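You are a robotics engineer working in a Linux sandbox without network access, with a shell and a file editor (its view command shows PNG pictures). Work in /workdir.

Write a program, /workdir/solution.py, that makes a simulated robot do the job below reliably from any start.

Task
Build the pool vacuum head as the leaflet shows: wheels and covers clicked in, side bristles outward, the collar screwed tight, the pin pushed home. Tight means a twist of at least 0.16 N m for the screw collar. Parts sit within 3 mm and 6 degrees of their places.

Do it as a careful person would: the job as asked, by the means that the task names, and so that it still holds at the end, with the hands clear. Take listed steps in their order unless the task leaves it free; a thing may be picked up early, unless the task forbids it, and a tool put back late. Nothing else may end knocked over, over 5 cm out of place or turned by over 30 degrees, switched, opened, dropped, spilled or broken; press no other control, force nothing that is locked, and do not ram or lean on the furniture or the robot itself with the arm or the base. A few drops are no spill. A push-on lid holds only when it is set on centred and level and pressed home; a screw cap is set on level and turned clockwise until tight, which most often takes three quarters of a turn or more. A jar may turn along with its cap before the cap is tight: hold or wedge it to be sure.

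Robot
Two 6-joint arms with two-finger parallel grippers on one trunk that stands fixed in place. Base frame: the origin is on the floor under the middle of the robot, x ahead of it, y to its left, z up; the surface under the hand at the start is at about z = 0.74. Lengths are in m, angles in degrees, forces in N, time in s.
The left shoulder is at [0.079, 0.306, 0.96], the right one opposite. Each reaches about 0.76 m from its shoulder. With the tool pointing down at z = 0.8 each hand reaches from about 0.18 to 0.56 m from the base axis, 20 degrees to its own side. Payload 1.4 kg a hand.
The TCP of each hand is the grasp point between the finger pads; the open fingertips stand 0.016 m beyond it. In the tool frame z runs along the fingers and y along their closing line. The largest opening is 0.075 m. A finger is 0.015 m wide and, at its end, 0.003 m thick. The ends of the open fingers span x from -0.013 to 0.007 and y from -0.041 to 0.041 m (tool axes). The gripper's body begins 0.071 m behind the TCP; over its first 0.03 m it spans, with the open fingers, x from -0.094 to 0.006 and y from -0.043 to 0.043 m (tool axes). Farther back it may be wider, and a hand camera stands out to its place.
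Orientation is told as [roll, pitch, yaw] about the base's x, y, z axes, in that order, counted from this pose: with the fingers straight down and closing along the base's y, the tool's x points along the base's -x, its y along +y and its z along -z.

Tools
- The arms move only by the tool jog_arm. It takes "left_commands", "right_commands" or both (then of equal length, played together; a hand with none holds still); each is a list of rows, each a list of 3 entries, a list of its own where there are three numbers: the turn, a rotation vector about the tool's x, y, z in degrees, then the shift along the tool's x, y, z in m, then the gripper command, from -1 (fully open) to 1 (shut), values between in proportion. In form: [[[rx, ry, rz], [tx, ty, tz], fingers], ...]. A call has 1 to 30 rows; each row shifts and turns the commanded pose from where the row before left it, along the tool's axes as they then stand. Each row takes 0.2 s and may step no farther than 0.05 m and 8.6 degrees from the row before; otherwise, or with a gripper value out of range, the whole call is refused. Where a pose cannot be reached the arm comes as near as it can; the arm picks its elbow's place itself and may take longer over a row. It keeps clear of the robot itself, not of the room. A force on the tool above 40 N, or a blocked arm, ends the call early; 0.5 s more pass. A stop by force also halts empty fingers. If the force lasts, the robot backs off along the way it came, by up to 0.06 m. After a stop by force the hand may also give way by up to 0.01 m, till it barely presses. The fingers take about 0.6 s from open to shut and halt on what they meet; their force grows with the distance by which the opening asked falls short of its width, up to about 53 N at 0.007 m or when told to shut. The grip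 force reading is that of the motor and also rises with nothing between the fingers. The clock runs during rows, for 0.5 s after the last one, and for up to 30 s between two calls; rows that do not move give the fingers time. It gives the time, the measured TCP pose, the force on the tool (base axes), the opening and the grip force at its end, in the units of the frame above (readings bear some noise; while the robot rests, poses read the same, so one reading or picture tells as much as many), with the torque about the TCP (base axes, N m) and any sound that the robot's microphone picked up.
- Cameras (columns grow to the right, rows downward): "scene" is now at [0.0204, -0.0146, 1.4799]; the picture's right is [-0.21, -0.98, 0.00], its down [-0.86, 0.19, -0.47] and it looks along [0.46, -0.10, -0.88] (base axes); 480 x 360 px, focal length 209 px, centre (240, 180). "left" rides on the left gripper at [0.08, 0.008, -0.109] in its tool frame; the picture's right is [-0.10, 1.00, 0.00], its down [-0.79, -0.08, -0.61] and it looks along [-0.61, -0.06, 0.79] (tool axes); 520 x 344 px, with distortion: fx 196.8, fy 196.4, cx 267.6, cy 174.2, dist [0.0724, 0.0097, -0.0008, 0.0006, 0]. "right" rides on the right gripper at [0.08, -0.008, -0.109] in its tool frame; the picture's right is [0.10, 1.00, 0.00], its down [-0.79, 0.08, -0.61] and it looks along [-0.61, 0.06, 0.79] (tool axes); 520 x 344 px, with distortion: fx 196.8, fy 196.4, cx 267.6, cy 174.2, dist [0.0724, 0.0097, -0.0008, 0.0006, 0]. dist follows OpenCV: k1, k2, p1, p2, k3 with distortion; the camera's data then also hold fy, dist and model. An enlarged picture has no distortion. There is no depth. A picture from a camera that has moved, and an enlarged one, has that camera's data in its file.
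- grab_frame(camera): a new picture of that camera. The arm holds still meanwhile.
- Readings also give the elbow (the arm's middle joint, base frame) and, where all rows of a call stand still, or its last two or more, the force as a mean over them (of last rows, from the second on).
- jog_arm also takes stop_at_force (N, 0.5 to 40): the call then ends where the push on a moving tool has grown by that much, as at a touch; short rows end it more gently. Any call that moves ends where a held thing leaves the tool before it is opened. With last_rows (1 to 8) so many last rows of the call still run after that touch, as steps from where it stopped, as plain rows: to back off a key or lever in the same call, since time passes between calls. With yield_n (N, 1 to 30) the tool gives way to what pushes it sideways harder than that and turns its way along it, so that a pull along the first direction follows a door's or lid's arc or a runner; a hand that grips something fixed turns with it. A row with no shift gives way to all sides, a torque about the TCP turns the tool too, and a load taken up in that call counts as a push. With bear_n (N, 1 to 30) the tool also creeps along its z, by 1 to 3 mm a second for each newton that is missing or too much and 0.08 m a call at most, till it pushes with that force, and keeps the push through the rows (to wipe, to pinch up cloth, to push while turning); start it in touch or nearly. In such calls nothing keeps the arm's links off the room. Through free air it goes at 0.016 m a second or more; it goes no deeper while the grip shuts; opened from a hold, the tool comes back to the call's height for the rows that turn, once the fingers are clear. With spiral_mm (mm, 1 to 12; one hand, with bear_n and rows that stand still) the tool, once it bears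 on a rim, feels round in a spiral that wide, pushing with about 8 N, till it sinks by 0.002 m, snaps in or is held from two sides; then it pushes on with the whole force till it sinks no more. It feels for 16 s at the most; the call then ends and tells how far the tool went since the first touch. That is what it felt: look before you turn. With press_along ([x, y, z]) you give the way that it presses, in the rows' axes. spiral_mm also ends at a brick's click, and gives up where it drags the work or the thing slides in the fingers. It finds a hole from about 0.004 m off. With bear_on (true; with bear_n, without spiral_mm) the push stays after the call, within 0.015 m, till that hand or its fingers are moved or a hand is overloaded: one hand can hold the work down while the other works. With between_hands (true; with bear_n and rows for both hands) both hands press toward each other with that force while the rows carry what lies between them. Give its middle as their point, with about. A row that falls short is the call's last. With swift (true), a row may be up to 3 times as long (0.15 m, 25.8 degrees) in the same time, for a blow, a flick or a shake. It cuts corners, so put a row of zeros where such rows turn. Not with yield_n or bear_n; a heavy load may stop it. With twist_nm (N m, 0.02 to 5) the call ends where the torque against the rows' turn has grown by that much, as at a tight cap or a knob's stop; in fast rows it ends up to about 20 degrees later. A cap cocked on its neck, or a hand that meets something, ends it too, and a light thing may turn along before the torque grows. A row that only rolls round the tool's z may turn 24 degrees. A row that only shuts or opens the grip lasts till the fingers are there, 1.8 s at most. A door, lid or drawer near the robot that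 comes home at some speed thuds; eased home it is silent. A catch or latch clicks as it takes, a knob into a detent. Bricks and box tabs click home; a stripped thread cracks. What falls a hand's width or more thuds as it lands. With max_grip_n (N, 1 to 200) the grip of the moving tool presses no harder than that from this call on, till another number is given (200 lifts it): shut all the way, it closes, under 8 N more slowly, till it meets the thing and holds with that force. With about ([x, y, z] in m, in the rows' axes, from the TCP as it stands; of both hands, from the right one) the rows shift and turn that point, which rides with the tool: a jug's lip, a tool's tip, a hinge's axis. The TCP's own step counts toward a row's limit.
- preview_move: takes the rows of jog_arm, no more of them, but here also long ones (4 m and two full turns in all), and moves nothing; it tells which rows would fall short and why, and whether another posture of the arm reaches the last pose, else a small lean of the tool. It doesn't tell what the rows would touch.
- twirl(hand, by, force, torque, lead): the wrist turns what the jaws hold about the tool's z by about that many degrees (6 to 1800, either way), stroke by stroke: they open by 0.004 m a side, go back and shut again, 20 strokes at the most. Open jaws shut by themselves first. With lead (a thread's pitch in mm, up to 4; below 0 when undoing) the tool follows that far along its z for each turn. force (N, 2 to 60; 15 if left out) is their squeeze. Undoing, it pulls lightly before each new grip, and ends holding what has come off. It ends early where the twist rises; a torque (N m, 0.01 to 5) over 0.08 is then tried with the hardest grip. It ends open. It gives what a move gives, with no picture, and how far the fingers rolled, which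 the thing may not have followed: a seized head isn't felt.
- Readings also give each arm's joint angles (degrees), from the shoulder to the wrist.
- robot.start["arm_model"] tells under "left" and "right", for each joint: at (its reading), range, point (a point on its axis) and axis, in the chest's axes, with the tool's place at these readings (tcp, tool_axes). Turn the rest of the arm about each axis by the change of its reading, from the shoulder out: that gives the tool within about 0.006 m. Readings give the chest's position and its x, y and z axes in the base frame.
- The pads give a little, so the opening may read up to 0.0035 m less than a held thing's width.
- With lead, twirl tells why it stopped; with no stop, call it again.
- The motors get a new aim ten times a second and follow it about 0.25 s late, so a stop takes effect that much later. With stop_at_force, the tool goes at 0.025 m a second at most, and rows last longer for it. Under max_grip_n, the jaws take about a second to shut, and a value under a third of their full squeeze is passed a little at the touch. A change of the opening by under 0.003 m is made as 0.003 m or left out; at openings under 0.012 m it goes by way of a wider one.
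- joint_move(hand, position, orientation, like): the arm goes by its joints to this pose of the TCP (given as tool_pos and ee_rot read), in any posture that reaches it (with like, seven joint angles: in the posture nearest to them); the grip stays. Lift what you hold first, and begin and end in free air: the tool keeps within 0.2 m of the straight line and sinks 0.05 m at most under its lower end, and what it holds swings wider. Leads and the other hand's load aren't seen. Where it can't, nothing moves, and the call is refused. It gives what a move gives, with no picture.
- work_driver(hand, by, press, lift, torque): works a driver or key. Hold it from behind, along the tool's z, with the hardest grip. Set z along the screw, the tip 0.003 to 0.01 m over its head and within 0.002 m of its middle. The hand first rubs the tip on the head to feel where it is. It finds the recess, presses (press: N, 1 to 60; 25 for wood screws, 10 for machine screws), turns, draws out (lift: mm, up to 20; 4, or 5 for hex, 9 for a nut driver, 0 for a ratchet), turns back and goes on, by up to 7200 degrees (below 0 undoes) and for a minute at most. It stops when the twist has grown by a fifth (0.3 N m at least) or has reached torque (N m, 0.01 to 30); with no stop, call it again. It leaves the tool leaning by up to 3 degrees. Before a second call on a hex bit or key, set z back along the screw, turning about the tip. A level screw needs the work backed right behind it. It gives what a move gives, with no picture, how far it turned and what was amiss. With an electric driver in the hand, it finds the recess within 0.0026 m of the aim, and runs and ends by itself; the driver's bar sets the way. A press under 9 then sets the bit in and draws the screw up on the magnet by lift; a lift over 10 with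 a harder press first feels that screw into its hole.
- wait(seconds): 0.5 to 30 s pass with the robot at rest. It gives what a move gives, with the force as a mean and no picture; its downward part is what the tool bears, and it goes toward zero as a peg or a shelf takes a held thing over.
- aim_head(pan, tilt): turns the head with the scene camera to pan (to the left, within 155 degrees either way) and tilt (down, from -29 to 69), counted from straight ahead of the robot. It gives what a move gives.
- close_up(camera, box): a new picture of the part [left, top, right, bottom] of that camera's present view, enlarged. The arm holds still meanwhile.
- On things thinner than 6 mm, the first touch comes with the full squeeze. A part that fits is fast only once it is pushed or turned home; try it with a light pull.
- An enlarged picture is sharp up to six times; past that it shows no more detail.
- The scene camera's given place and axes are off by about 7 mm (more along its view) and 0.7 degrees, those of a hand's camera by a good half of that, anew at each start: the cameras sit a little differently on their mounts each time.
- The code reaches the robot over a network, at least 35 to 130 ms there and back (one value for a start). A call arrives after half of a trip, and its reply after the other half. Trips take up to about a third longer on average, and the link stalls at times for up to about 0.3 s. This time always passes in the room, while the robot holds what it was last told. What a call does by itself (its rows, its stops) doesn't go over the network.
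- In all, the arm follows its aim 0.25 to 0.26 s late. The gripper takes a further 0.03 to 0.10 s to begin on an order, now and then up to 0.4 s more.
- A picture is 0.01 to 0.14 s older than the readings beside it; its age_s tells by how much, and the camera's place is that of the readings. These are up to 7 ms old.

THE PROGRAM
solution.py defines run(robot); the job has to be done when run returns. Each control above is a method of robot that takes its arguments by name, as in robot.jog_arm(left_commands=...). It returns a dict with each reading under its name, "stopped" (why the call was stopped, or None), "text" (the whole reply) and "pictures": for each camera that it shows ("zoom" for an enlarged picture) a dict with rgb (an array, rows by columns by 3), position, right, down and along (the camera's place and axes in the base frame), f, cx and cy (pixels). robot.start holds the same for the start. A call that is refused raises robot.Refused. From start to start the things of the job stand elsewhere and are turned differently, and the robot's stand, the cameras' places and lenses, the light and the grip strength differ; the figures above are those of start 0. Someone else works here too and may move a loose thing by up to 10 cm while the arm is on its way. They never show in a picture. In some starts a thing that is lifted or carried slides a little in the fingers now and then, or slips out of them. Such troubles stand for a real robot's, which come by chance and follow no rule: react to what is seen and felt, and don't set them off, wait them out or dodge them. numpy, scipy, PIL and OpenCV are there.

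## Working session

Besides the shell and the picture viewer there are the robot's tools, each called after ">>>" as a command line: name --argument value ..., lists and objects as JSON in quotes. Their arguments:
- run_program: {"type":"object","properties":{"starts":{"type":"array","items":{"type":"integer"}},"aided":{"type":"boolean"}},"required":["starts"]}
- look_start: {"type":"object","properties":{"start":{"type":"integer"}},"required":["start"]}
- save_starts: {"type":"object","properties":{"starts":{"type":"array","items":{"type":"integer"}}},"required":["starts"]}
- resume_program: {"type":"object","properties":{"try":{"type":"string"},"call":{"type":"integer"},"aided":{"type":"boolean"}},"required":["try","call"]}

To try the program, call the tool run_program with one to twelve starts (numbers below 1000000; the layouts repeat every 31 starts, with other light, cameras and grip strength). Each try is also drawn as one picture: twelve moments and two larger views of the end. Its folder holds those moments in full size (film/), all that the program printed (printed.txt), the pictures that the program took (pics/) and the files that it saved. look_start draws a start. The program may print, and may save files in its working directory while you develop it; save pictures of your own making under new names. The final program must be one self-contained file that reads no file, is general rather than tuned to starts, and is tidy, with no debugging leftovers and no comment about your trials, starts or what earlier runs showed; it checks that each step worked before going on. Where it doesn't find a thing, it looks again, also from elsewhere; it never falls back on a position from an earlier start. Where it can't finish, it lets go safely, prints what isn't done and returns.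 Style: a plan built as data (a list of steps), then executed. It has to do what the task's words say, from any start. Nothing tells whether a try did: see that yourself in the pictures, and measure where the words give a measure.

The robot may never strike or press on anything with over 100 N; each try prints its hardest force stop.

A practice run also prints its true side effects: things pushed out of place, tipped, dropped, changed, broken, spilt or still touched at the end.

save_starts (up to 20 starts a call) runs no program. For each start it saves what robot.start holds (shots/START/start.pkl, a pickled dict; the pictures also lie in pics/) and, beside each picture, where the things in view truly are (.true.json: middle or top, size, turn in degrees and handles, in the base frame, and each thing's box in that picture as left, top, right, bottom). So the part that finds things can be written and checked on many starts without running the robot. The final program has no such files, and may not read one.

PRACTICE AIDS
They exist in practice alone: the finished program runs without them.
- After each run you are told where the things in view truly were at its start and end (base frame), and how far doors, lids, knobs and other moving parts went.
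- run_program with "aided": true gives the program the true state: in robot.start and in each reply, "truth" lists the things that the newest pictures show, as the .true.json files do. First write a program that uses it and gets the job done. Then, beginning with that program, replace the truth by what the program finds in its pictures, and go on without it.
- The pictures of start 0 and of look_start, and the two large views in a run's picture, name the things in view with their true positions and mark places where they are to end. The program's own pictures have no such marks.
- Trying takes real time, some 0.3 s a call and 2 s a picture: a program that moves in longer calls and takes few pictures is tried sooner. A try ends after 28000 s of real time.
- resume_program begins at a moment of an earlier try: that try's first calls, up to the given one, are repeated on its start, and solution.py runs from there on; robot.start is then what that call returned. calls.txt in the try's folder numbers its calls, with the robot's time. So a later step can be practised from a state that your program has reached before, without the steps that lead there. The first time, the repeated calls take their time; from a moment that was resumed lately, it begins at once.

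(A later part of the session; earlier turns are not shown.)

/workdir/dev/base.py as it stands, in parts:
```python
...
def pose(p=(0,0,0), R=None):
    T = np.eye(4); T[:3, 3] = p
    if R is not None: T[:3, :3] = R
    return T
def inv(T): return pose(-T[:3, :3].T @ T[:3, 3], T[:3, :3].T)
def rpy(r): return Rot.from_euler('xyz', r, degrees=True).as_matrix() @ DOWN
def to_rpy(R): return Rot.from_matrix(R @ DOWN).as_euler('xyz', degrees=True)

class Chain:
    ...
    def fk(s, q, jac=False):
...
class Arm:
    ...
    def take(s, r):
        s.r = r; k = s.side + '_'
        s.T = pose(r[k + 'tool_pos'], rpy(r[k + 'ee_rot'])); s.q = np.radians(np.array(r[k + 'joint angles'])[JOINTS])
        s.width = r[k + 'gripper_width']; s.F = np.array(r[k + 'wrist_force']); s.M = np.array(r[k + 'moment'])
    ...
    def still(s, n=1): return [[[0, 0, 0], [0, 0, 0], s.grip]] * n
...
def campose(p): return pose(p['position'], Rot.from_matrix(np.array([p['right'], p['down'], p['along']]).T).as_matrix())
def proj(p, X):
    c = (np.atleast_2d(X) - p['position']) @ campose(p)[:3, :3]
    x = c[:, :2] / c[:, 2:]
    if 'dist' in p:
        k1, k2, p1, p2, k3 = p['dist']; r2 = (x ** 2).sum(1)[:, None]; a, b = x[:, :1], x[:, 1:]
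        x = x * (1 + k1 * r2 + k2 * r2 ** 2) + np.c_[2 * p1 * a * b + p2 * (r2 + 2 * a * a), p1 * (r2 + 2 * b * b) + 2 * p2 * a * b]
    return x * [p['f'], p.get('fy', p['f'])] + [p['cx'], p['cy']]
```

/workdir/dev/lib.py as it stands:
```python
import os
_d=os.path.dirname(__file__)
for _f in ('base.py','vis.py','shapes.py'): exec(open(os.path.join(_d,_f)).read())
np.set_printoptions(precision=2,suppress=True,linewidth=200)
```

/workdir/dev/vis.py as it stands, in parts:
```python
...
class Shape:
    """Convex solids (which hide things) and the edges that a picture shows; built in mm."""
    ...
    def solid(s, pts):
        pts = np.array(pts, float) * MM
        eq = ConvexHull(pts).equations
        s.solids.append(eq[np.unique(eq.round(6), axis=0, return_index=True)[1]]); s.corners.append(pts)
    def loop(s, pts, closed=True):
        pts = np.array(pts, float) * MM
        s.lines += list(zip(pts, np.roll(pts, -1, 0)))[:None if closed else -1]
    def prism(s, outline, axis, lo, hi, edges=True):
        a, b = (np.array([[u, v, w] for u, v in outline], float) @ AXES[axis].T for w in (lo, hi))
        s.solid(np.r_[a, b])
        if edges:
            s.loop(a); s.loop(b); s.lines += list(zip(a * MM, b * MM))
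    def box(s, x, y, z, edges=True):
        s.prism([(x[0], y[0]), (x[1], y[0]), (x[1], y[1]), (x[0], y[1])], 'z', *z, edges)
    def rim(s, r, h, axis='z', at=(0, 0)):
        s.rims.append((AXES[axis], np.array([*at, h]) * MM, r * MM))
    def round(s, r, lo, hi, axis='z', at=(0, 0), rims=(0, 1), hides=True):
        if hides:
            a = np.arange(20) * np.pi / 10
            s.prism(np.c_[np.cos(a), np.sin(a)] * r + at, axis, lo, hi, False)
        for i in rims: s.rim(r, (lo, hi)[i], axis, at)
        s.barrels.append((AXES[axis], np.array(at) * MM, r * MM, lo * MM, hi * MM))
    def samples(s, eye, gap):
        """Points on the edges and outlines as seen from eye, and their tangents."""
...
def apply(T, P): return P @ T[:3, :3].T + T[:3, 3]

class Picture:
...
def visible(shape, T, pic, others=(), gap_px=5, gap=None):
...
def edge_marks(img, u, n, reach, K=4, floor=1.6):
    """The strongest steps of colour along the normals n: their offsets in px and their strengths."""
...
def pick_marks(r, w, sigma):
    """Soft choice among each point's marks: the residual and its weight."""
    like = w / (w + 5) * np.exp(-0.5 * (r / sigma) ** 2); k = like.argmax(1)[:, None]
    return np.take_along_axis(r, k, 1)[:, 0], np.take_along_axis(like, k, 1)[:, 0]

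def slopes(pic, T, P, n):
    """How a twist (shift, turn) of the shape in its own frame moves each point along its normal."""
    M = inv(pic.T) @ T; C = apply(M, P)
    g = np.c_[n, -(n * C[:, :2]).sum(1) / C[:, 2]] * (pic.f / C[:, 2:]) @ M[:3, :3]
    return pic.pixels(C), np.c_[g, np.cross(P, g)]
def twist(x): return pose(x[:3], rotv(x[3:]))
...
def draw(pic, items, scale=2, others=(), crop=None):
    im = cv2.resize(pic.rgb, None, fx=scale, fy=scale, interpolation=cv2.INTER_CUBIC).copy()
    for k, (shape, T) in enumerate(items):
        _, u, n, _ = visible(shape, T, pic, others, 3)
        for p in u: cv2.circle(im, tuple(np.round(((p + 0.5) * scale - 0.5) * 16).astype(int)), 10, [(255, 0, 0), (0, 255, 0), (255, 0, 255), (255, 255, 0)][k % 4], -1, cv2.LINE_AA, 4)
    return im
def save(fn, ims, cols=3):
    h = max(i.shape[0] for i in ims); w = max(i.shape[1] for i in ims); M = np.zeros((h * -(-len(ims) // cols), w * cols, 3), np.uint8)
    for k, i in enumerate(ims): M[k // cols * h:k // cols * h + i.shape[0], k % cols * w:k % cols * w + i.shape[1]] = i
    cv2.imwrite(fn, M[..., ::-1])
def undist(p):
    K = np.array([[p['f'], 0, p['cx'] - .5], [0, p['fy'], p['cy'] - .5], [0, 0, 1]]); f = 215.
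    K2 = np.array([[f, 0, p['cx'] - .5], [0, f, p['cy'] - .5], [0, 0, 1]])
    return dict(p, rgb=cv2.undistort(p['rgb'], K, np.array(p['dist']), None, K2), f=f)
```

View /workdir/tmp/a.png

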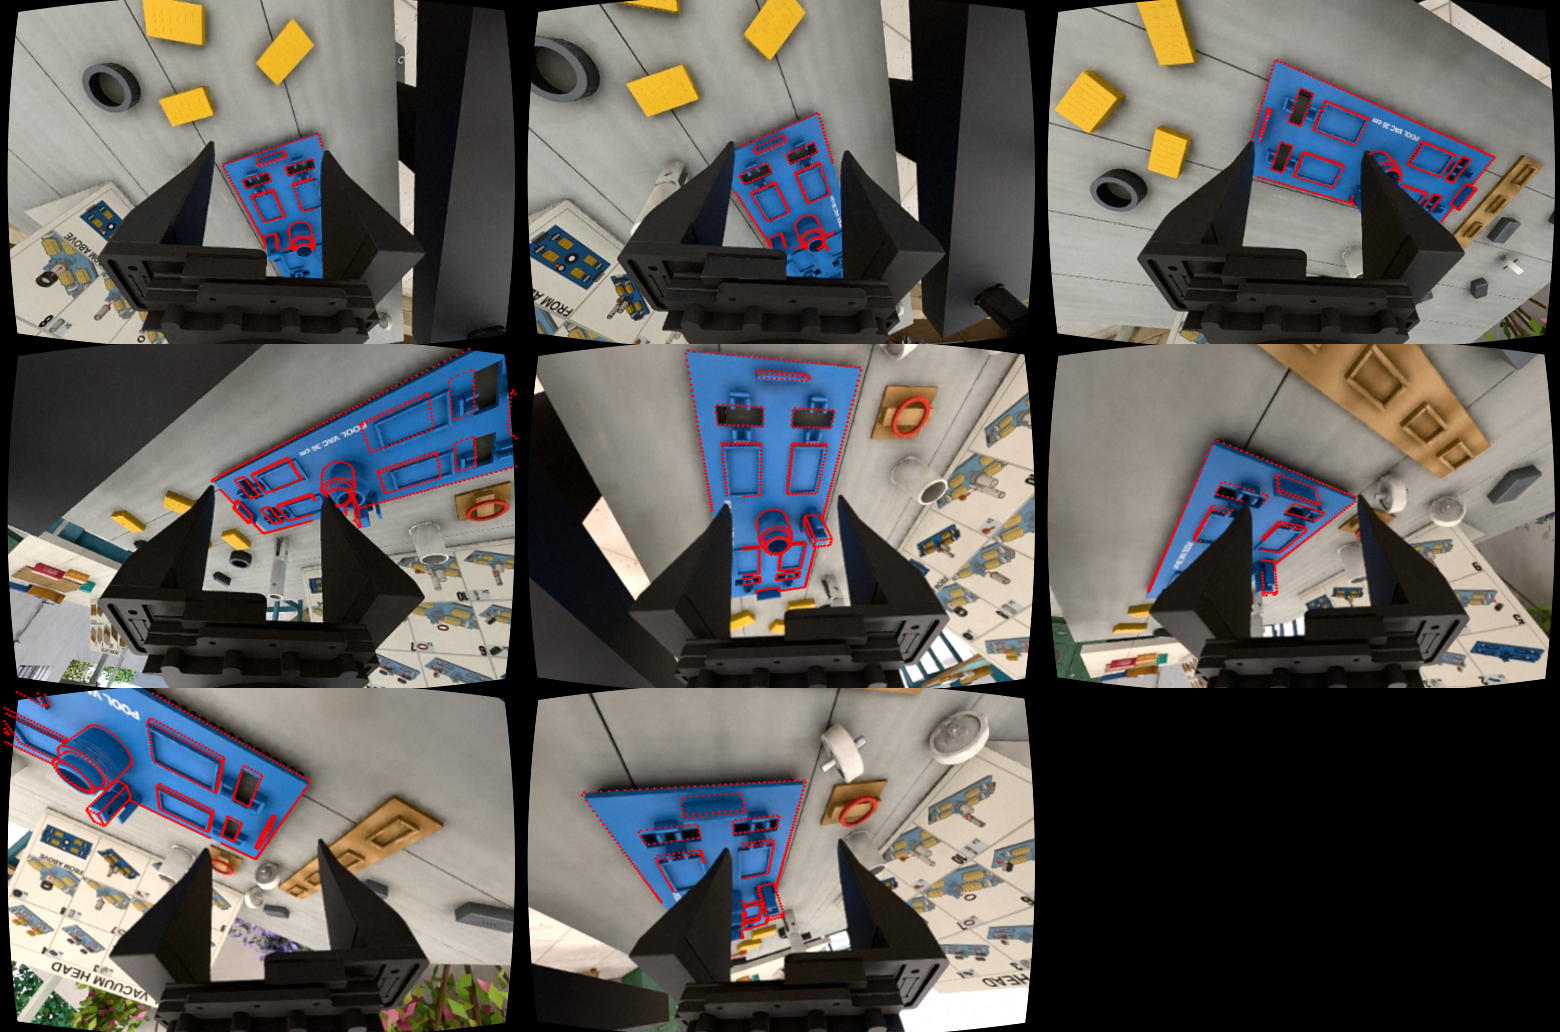

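```bash
cd /workdir; python3 - <<'EOF'
import pickle, cv2, numpy as np
D=pickle.load(open('runs/004_start13/log.pkl','rb'))['log']
def c(k,j,x,y,w,h,s): return cv2.resize(D[k]['z'][j]['rgb'][y:y+h,x:x+w],None,fx=s,fy=s,interpolation=cv2.INTER_CUBIC)
a=c(0,0,320,0,200,160,3.75); b=c(1,0,270,20,200,160,3.75); d=c(1,1,100,100,200,160,3.75); e=c(5,1,270,90,250,200,3)
cv2.imwrite('tmp/a.png',np.vstack([np.hstack([a,b]),np.hstack([d,e])])[...,::-1])
EOF
```

```text
(no output)
```

View /workdir/tmp/a.png

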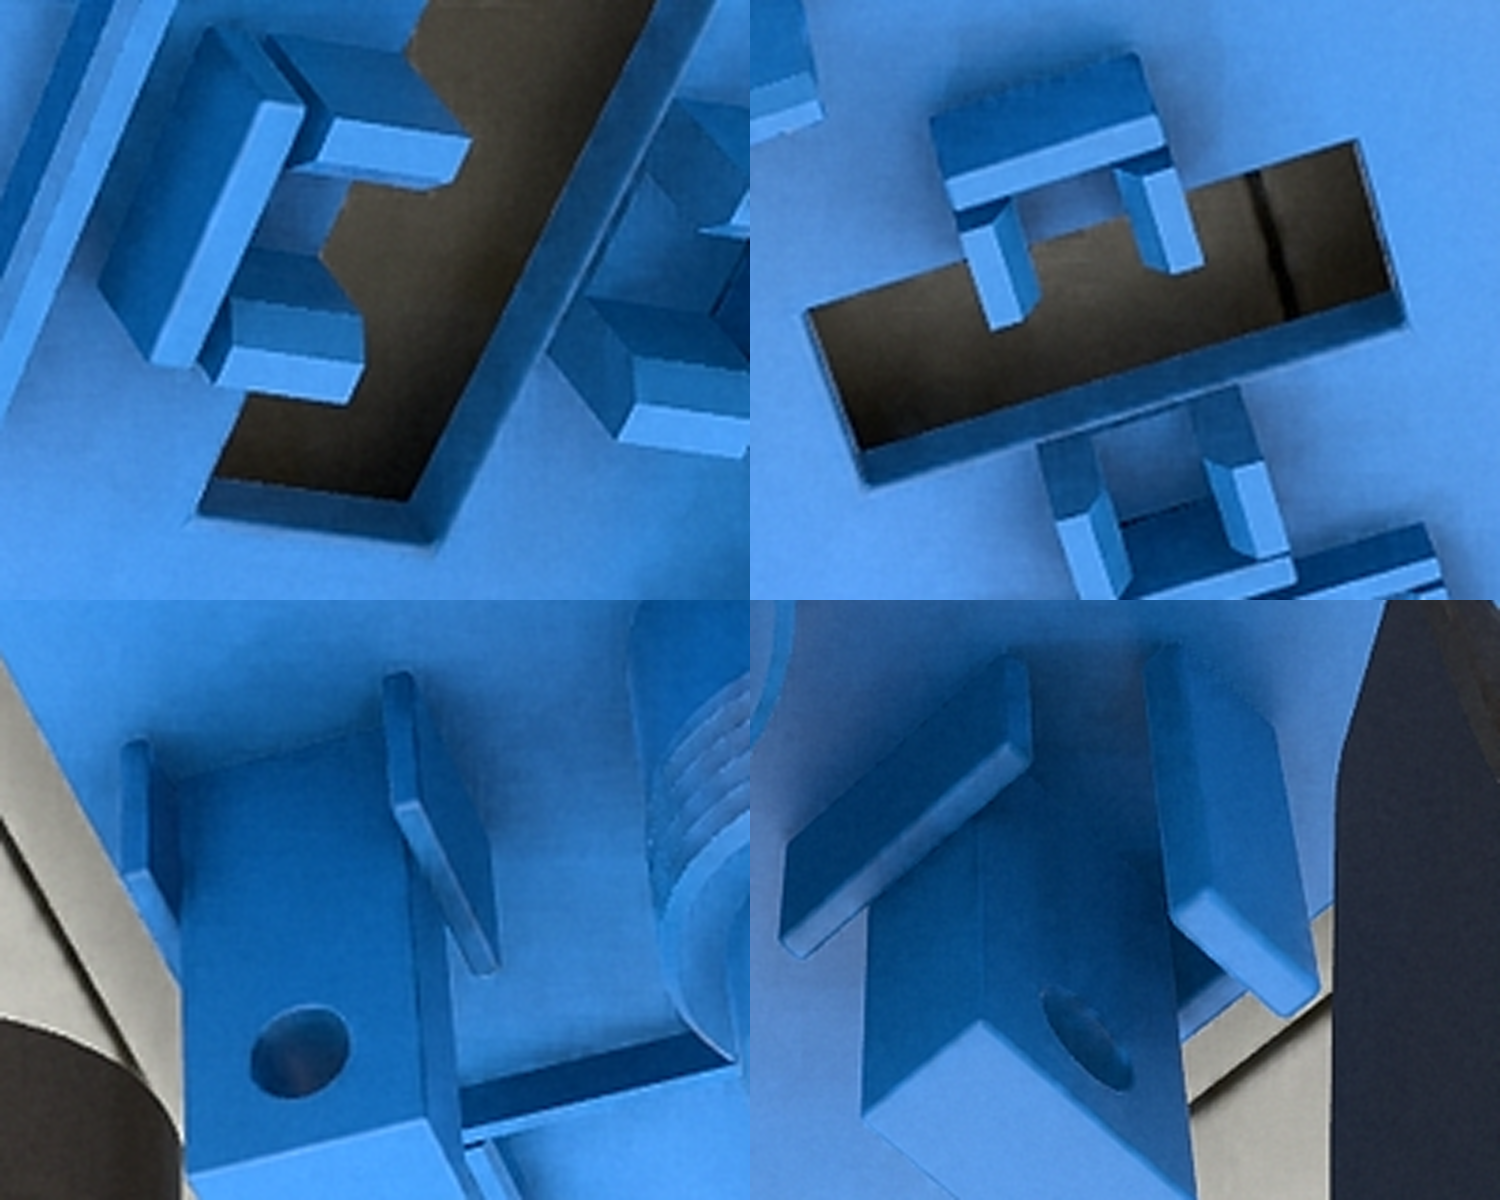

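```bash
cd /workdir/dev; cat > shapes.py <<'EOF'
DECK=dict(hx=75,hy=180,th=4,sy=134.5,sx=36,sw=8.7,sl=21.5, fy=78,fl=31,fw=19,fh=5,ft=3.3,fc=1.5,fch=2.5,
  ty=170,tt=1.5,tl=21,tH=18, br=20.5,bh=34,sr=16,sh=46,si=13.5, lx=58,lw=11,lt=6,lh=48, bx=0, tr=21.5,t0=18,
  cy0=9.5,cy1=18.5,cg=3.5,ct=4.3,cc=2,cch=3,ch=12, gx=12,gt=2.5,gw=13,gh=15, py=19,pt=3,pw=9,ph=36,hz=35,hr=4)
def wall(s,axis,inner,sg,t,h,c,ch,lo,hi,z0=0):
    o=[(inner,z0),(inner+sg*t,z0),(inner+sg*t,h),(inner+sg*c,h),(inner,h-ch)]
    s.prism(o if axis=='x' else [(b,a) for a,b in o],axis,lo,hi)
def deck_shape(g=DECK,level=9):
    g=type('G',(),g); s=Shape()
    s.loop([(-g.hx,-g.hy,0),(g.hx,-g.hy,0),(g.hx,g.hy,0),(-g.hx,g.hy,0)])
    if level>0:
        s.loop([(-g.hx,-g.hy,-g.th),(g.hx,-g.hy,-g.th),(g.hx,g.hy,-g.th),(-g.hx,g.hy,-g.th)])
        s.box((-g.hx,g.hx),(-g.hy,g.hy),(-g.th,0),False)
    for a in(-1,1):
        for b in(-1,1):
            x,y=a*g.sx,b*g.sy
            s.loop([(x-g.sl,y-g.sw,0),(x+g.sl,y-g.sw,0),(x+g.sl,y+g.sw,0),(x-g.sl,y+g.sw,0)])
            if level>0:
                for c in(-1,1):
                    wall(s,'x',y+c*g.cy1,c,g.ct,g.ch,g.cc,g.cch,x-g.cg-g.ct,x+g.cg+g.ct)
                    for d in(-1,1): wall(s,'y',x+d*g.cg,d,g.ct,g.ch,g.cc,g.cch,y+c*g.cy0,y+c*g.cy1)
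                y=b*g.fy
                for c in(-1,1):
                    wall(s,'x',y+c*(g.fl-g.ft),c,g.ft,g.fh,g.fc,g.fch,x-g.fw,x+g.fw)
                    wall(s,'y',x+c*(g.fw-g.ft),c,g.ft,g.fh,g.fc,g.fch,y-g.fl+g.ft,y+g.fl-g.ft)
        if level>0:
            s.box((-g.tl,g.tl),(a*g.ty-g.tt,a*g.ty+g.tt),(0,g.tH))
            s.box((g.lx+a*g.gx,g.lx+a*(g.gx+g.gt)),(-g.gw,g.gw),(0,g.gh))
            s.rim(g.hr,a*g.lt,'y',(g.hz,g.lx))
    if level>0:
        s.round(g.br,0,g.bh,at=(g.bx,0)); s.round(g.sr,g.bh,g.sh,at=(g.bx,0)); s.rim(g.si,g.sh,at=(g.bx,0))
        s.box((g.lx-g.lw,g.lx+g.lw),(-g.lt,g.lt),(0,g.lh))
        s.box((g.lx-g.pw,g.lx+g.pw),(g.py,g.py+g.pt),(0,g.ph))
    return s
def hand_shape(w):
    s=Shape(); h=w*500
    for sg in(-1,1):
        s.solid([(x,sg*(h+t),z) for x,t,z in [(-3,0,16),(3,0,16),(0,3,16),(7,0,0),(-13,0,0),(-3,7,0),(6,0,-71),(-60,0,-71),(6,30,-71),(-60,30,-71)]])
    s.box((-94,8),(-50,50),(-140,-68),False)
    return s
EOF
cat > geofit.py <<'EOF'
from lib import *
def geofit(build,g,free,views,reach,iters=4,gap=1.37e-3,prior=1.5,pinfo=None):
    """views: list of dict(T, pics, others)."""
    g=dict(g); n=len(free); g0=np.array([g[k] for k in free],float)
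    pinfo=np.diag([1/.01**2]*3+[1/.05**2]*3) if pinfo is None else pinfo
    for it in range(iters):
        s=build(g); sp=[build({**g,k:g[k]+1e-3}) for k in free]; blocks=[]
        for v in views:
            rows=[]; dP=None
            for pic in v['pics']:
                gp=gap*(3 if pic.f<300 else 1)
                P,u,nn,i=visible(s,v['T'],pic,v['others'],gap=gp)
                if len(P)==0: continue
                eye=apply(inv(v['T']),pic.T[:3,3]); N=len(s.samples(eye,gp)[0])
                _,J=slopes(pic,v['T'],P,nn); Jg=np.zeros((len(P),n))
                for j,x in enumerate(sp):
                    Q=x.samples(eye,gp)[0]
                    if len(Q)==N: Jg[:,j]=np.clip(((Q[i]-P)*J[:,:3]).sum(1)/1e-3,-50,50)
                rch=int(max(2,round(reach*pic.f/900)))
                off,w=edge_marks(pic.img,u,nn,rch); rows.append((J,Jg,off,w,np.full(len(P),float(rch))))
            blocks.append([np.concatenate(x) for x in zip(*rows)] if rows else None)
        xg=np.zeros(n); xs=[np.zeros(6) for _ in views]; cur=np.array([g[k] for k in free])
        for f in np.geomspace(.6,.25,5):
            S=np.eye(n)/prior**2; bs=(g0-cur)/prior**2; keep=[]; Q=[]
            for B,x,v in zip(blocks,xs,views):
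                if B is None: keep.append(None); continue
                J,Jg,off,w,rch=B; pred=J@x+Jg@xg; sig=np.maximum(.6,f*rch)[:,None]
                r,like=pick_marks(off-pred[:,None],w,sig); k=like/(4*sig[:,0]**2); y=r+pred; Q.append(like); v['q']=like.mean()
                H=(J.T*k)@J+v.get('info',pinfo); C=(J.T*k)@Jg; b=J.T@(k*y); Hi=np.linalg.inv(H)
                S+=(Jg.T*k)@Jg-C.T@Hi@C; bs=bs+Jg.T@(k*y)-C.T@Hi@b; keep.append((Hi,C,b))
            xg=np.linalg.solve(S,bs); xs=[np.zeros(6) if K is None else K[0]@(K[2]-K[1]@xg) for K in keep]
        for k,d in zip(free,xg): g[k]=float(g[k]+d)
        for v,x in zip(views,xs): v['T']=v['T']@twist(x)
    print('reach',reach,'q %.3f'%np.concatenate(Q).mean())
    return g
def pg(g): return 'dict('+','.join('%s=%.2f'%kv for kv in g.items())+')'
EOF
cat > g2.py <<'EOF'
from geofit import *
D=pickle.load(open('../runs/004_start13/log.pkl','rb'))['log']; cams=pickle.load(open('../tmp/cams.pkl','rb'))
views=[]
for k,(e,C) in enumerate(zip(D,cams)):
    if k in(19,20,21,22,23,27,38) or k>23 and k%2: continue
    s=e['side']; r=e['r']; Tt=pose(r[s+'_tool_pos'],rpy(r[s+'_ee_rot']))
    pics=[Picture(undist(e['pic']))]+[Picture(z,campose(e['pic'])) for z in e['z']]
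    views.append(dict(k=k,T=pics[0].T@inv(C),pics=pics,others=[(hand_shape(.075),Tt,0.004)]))
g=DECK; free=[k for k in g if k not in('hx','hy','tr','t0')]
for reach in(12,8,5):
    g=geofit(deck_shape,g,free,views,reach,2)
print(pg(g)); print([(v['k'],round(v['q'],2)) for v in views])
pickle.dump((g,{v['k']:v['T'] for v in views}),open('../tmp/g2.pkl','wb'))
s=deck_shape(g)
save('../tmp/a.png',[draw(views[k]['pics'][j],[(s,views[k]['T'])],1.5,views[k]['others']) for k,j in((0,1),(0,2),(1,1),(1,2),(5,2),(4,1))],2)
EOF
time python3 g2.py
```

```text
reach 12 q 0.602
reach 8 q 0.564
reach 5 q 0.521
dict(hx=75.00,hy=180.00,th=-0.15,sy=134.08,sx=35.95,sw=8.48,sl=21.49,fy=77.57,fl=29.14,fw=16.97,fh=3.66,ft=0.25,fc=0.06,fch=-0.04,ty=169.19,tt=1.82,tl=22.07,tH=17.72,br=21.51,bh=32.71,sr=15.38,sh=47.68,si=13.37,lx=54.20,lw=10.76,lt=5.88,lh=44.39,bx=0.26,tr=21.50,t0=18.00,cy0=8.57,cy1=18.75,cg=5.24,ct=2.69,cc=0.03,cch=-0.12,ch=10.84,gx=11.67,gt=2.43,gw=12.33,gh=16.20,py=18.65,pt=3.63,pw=5.64,ph=40.23,hz=34.76,hr=4.52)
[(0, np.float64(0.43)), (1, np.float64(0.57)), (2, np.float64(0.53)), (3, np.float64(0.54)), (4, np.float64(0.58)), (5, np.float64(0.48)), (6, np.float64(0.57)), (7, np.float64(0.56)), (8, np.float64(0.55)), (9, np.float64(0.57)), (10, np.float64(0.54)), (11, np.float64(0.55)), (12, np.float64(0.6)), (13, np.float64(0.53)), (14, np.float64(0.56)), (15, np.float64(0.5)), (16, np.float64(0.45)), (17, np.float64(0.56)), (18, np.float64(0.46)), (24, np.float64(0.49)), (26, np.float64(0.51)), (28, np.float64(0.56)), (30, np.float64(0.33)), (32, np.float64(0.49)), (34, np.float64(0.56)), (36, np.float64(0.53)), (40, np.float64(0.53)), (42, np.float64(0.42)), (44, np.float64(0.5)), (46, np.float64(0.55))]
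real	0m37.805s
user	1m11.236s
sys	0m1.233s
```

View /workdir/tmp/a.png

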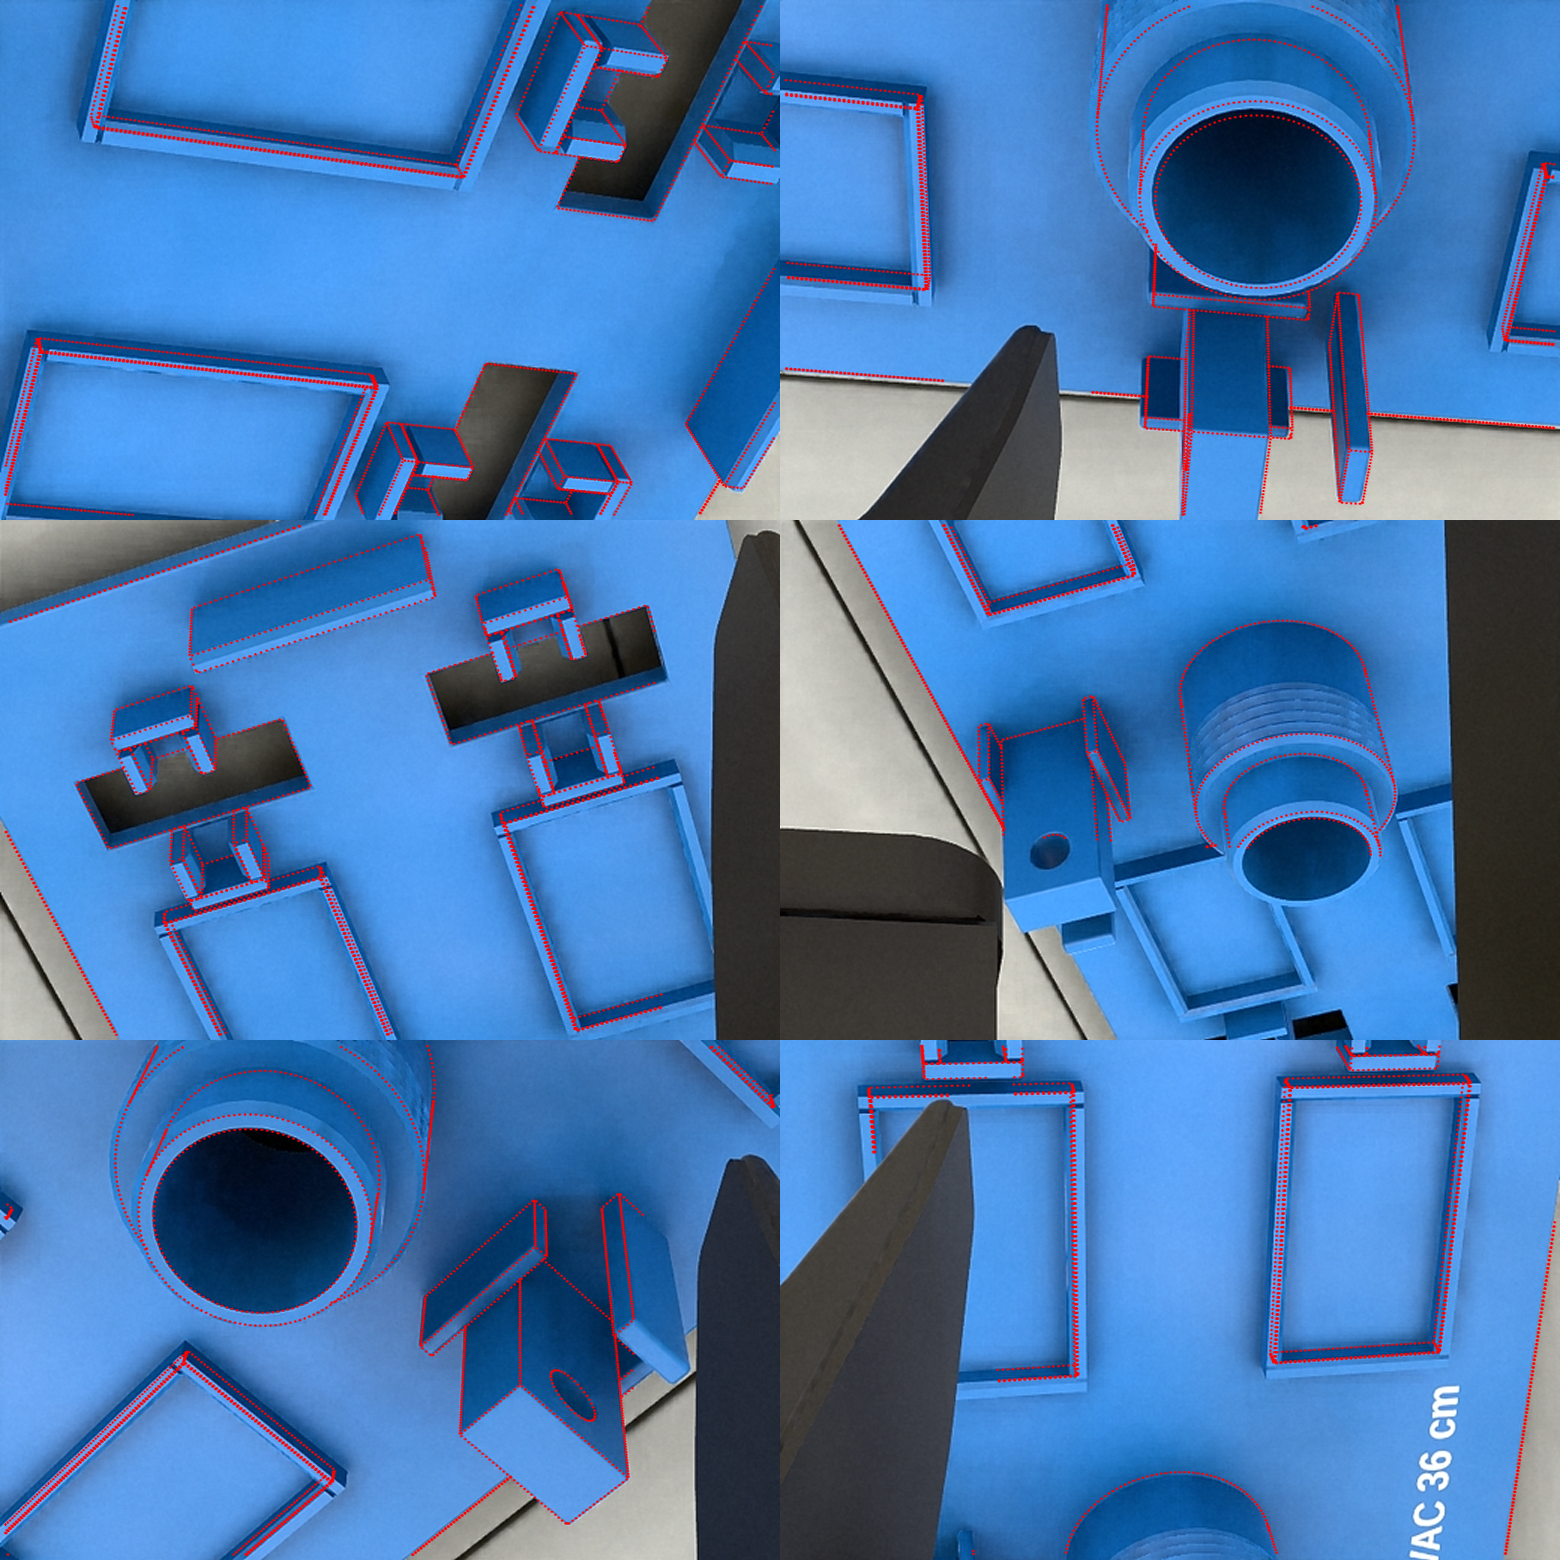

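```bash
cd /workdir/dev; python3 - <<'EOF'
s=open('shapes.py').read()
s=s.replace("s.round(g.br,0,g.bh,at=(g.bx,0)); s.round(g.sr,g.bh,g.sh,at=(g.bx,0)); s.rim(g.si,g.sh,at=(g.bx,0))",
"s.round(g.br,0,g.t0,rims=(0,)); s.round(g.tr,g.t0,g.t1,rims=(1,)); s.round(g.br,g.t1,g.bh,rims=(1,)); s.round(g.sr,g.bh,g.s1); s.round(g.s2,g.s1,g.sh,rims=(1,)); s.barrels.pop(); s.rim(g.si,g.sh)")
s=s.replace("y+c*g.cy0,y+c*g.cy1)","y+c*g.cy0,y+c*g.cy2)")
open('shapes.py','w').write(s)
EOF
cat > g3.py <<'EOF'
from geofit import *
D=pickle.load(open('../runs/004_start13/log.pkl','rb'))['log']; g,Ts=pickle.load(open('../tmp/g2.pkl','rb'))
views=[]
for k,T in Ts.items():
    if k in (30,42,0,16,18): continue
    e=D[k]; s=e['side']; r=e['r']; Tt=pose(r[s+'_tool_pos'],rpy(r[s+'_ee_rot']))
    pics=[Picture(undist(e['pic']))]+[Picture(z,campose(e['pic'])) for z in e['z']]
    views.append(dict(k=k,T=T,pics=pics,others=[(hand_shape(.075),Tt,0.004)]))
g.update(th=4,fl=31.1,fw=19.1,fh=4,ft=3.6,fc=1.5,fch=2,cg=3.4,ct=4.5,cc=1.8,cch=3,cy1=17.5,cy2=18,ch=11,br=21,tr=22,t0=16,t1=29,bh=32.7,sr=16.3,s1=44,s2=15,sh=47,si=13.2,pw=7,ph=39)
free=[k for k in g if k not in('hx','hy','t0','bx')]
for reach in(4,4,3):
    g=geofit(deck_shape,g,free,views,reach,2,prior=1)
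print(pg(g)); print([(v['k'],round(float(v['q']),2)) for v in views])
pickle.dump((g,{v['k']:v['T'] for v in views}),open('../tmp/g3.pkl','wb'))
s=deck_shape(g)
save('../tmp/a.png',[draw(views[k]['pics'][j],[(s,views[k]['T'])],1.5,views[k]['others']) for k,j in((0,1),(1,2),(4,2),(3,1))],2)
EOF
time python3 g3.py
```

```text
reach 4 q 0.500
reach 4 q 0.505
reach 3 q 0.477
dict(hx=75.00,hy=180.00,th=5.70,sy=134.30,sx=36.19,sw=8.50,sl=21.65,fy=77.52,fl=31.03,fw=18.70,fh=3.22,ft=3.11,fc=1.07,fch=3.17,ty=169.37,tt=1.90,tl=22.10,tH=17.46,br=21.51,bh=32.09,sr=16.49,sh=47.19,si=13.41,lx=54.10,lw=10.78,lt=5.90,lh=43.97,bx=0.26,tr=21.99,t0=16.00,cy0=8.73,cy1=17.42,cg=3.98,ct=4.04,cc=1.35,cch=2.45,ch=10.70,gx=11.65,gt=2.49,gw=12.31,gh=15.79,py=18.73,pt=3.66,pw=5.59,ph=39.84,hz=34.36,hr=4.48,cy2=17.47,t1=29.53,s1=45.63,s2=15.33)
[(1, 0.53), (2, 0.49), (3, 0.5), (4, 0.47), (5, 0.44), (6, 0.53), (7, 0.52), (8, 0.48), (9, 0.53), (10, 0.49), (11, 0.5), (12, 0.46), (13, 0.41), (14, 0.47), (15, 0.44), (17, 0.42), (24, 0.44), (26, 0.46), (28, 0.54), (32, 0.42), (34, 0.5), (36, 0.46), (40, 0.38), (44, 0.42), (46, 0.5)]
real	0m36.213s
user	1m7.726s
sys	0m1.188s
```

View /workdir/tmp/a.png

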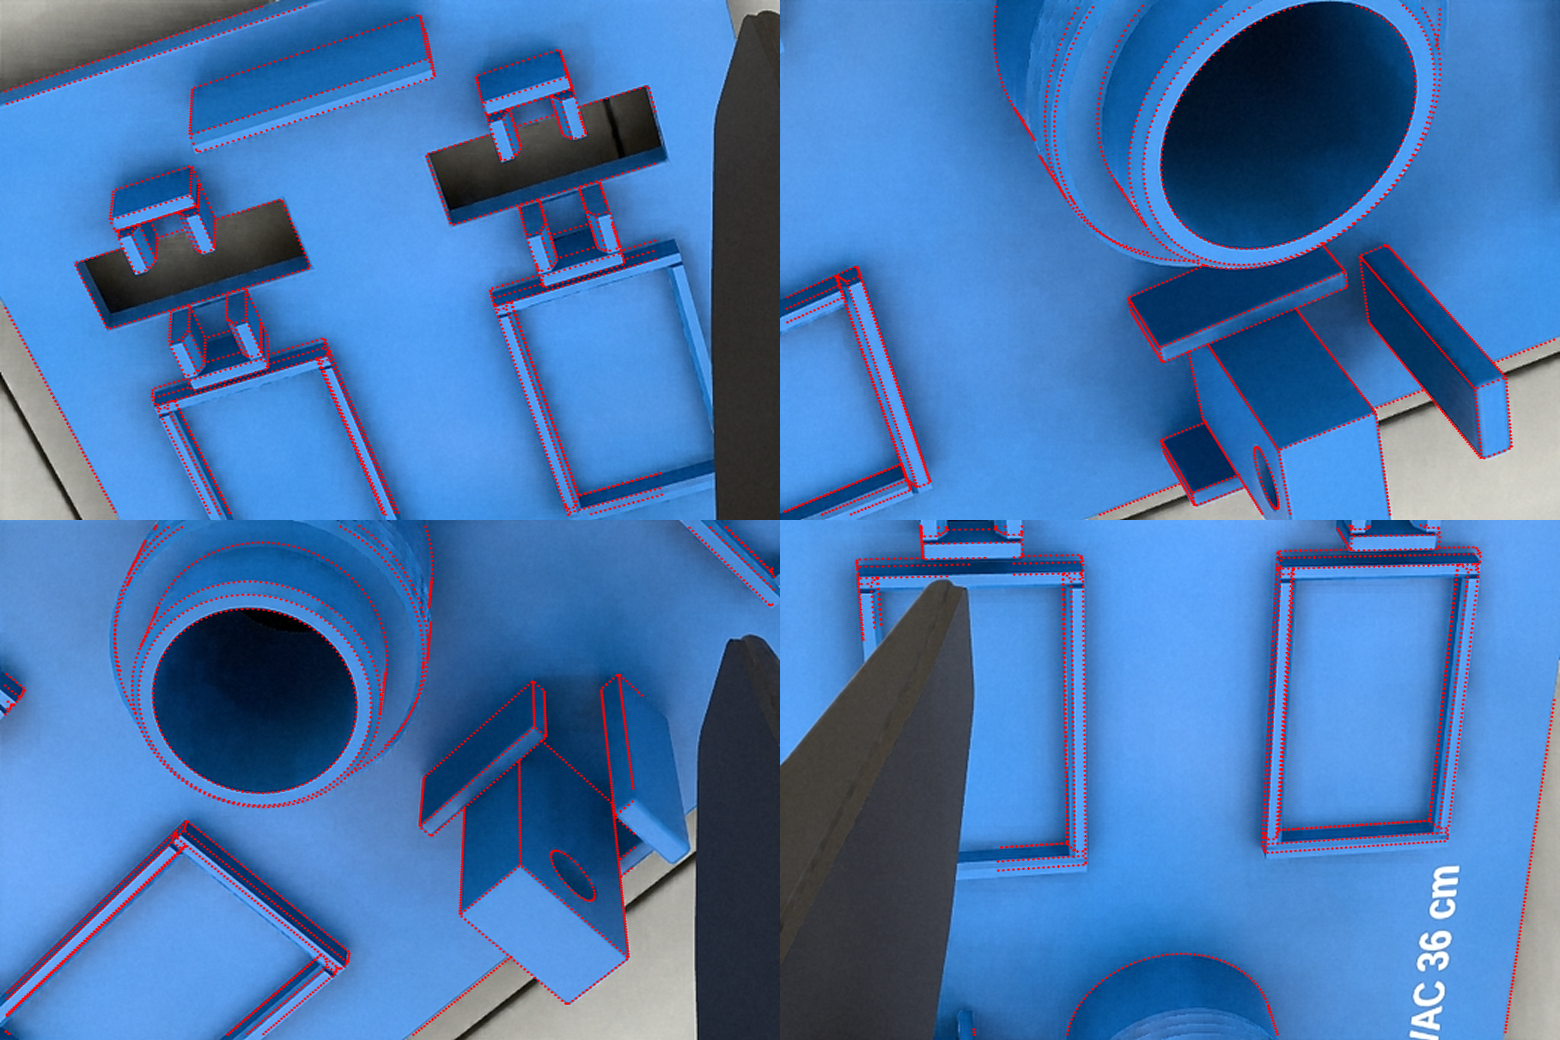

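```bash
cd /workdir; cat >> dev/base.py <<'EOF'
def park(arms):
    rows={}
    for a in arms:
        q1=np.radians([-100,-20,130,65,90,-20]); 
        n=int(np.abs(q1-a.q).max()/np.radians(6.5))+1; R=[]; 
        for i in range(1,n+1):
            T=a.chain.fk(a.q+(q1-a.q)*i/n); R+=a.rows(a.cmd,T,step=.049,turn=8.5); a.cmd=T
        rows[a.side]=R
    n=max(len(v) for v in rows.values())
    for a in arms: rows[a.side]+=a.still(n+1-len(rows[a.side]))
    for i in range(0,n+1,30):
        r=arms[0].robot.jog_arm(**{k+'_commands':v[i:i+30] for k,v in rows.items()})
        for a in arms: a.take(r)
        for k in r:
            if 'reach' in k: print(k,r[k])
EOF
cat > dev/x2.py <<'EOF'
def run(robot):
    L, R = Arm(robot,'left'), Arm(robot,'right'); t0=time.time()
    park([L,R]); print(L.T[:3,3],R.T[:3,3], to_rpy(L.T[:3,:3]))
    robot.aim_head(pan=0,tilt=62); truth={}
    def note(r):
        for t in r.get('truth',[]): truth[(t['name'],tuple(t['centre']))]=t
        return r
    full=note(robot.grab_frame(camera='scene'))['pictures']['scene']
    u=proj(full,np.array([[x,y,z] for x in(.16,.76) for y in(-.76,.74) for z in(.74,)])); lo=np.maximum(u.min(0),0); hi=np.minimum(u.max(0),[480,360])
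    nx=int(np.ceil((hi[0]-lo[0])/116)); ny=int(np.ceil((hi[1]-lo[1])/86)); tiles=[]
    for y in np.linspace(lo[1],hi[1]-90,ny).astype(int):
        for x in np.linspace(lo[0],hi[0]-120,nx).astype(int):
            tiles.append(note(robot.close_up(camera='scene',box=[int(x),int(y),int(x)+120,int(y)+90]))['pictures']['zoom'])
    pano=[]
    for pan in(70,-70):
        robot.aim_head(pan=pan,tilt=45); pano.append(robot.grab_frame(camera='scene')['pictures']['scene'])
    print(nx,ny,len(truth),time.time()-t0,t0)
    pickle.dump(dict(full=full,tiles=tiles,pano=pano,truth=list(truth.values()),start={k:v for k,v in robot.start.items() if k!='pictures'}),open('scene.pkl','wb'))
EOF
cat dev/base.py dev/x2.py > solution.py
```

```text
(no output)
```

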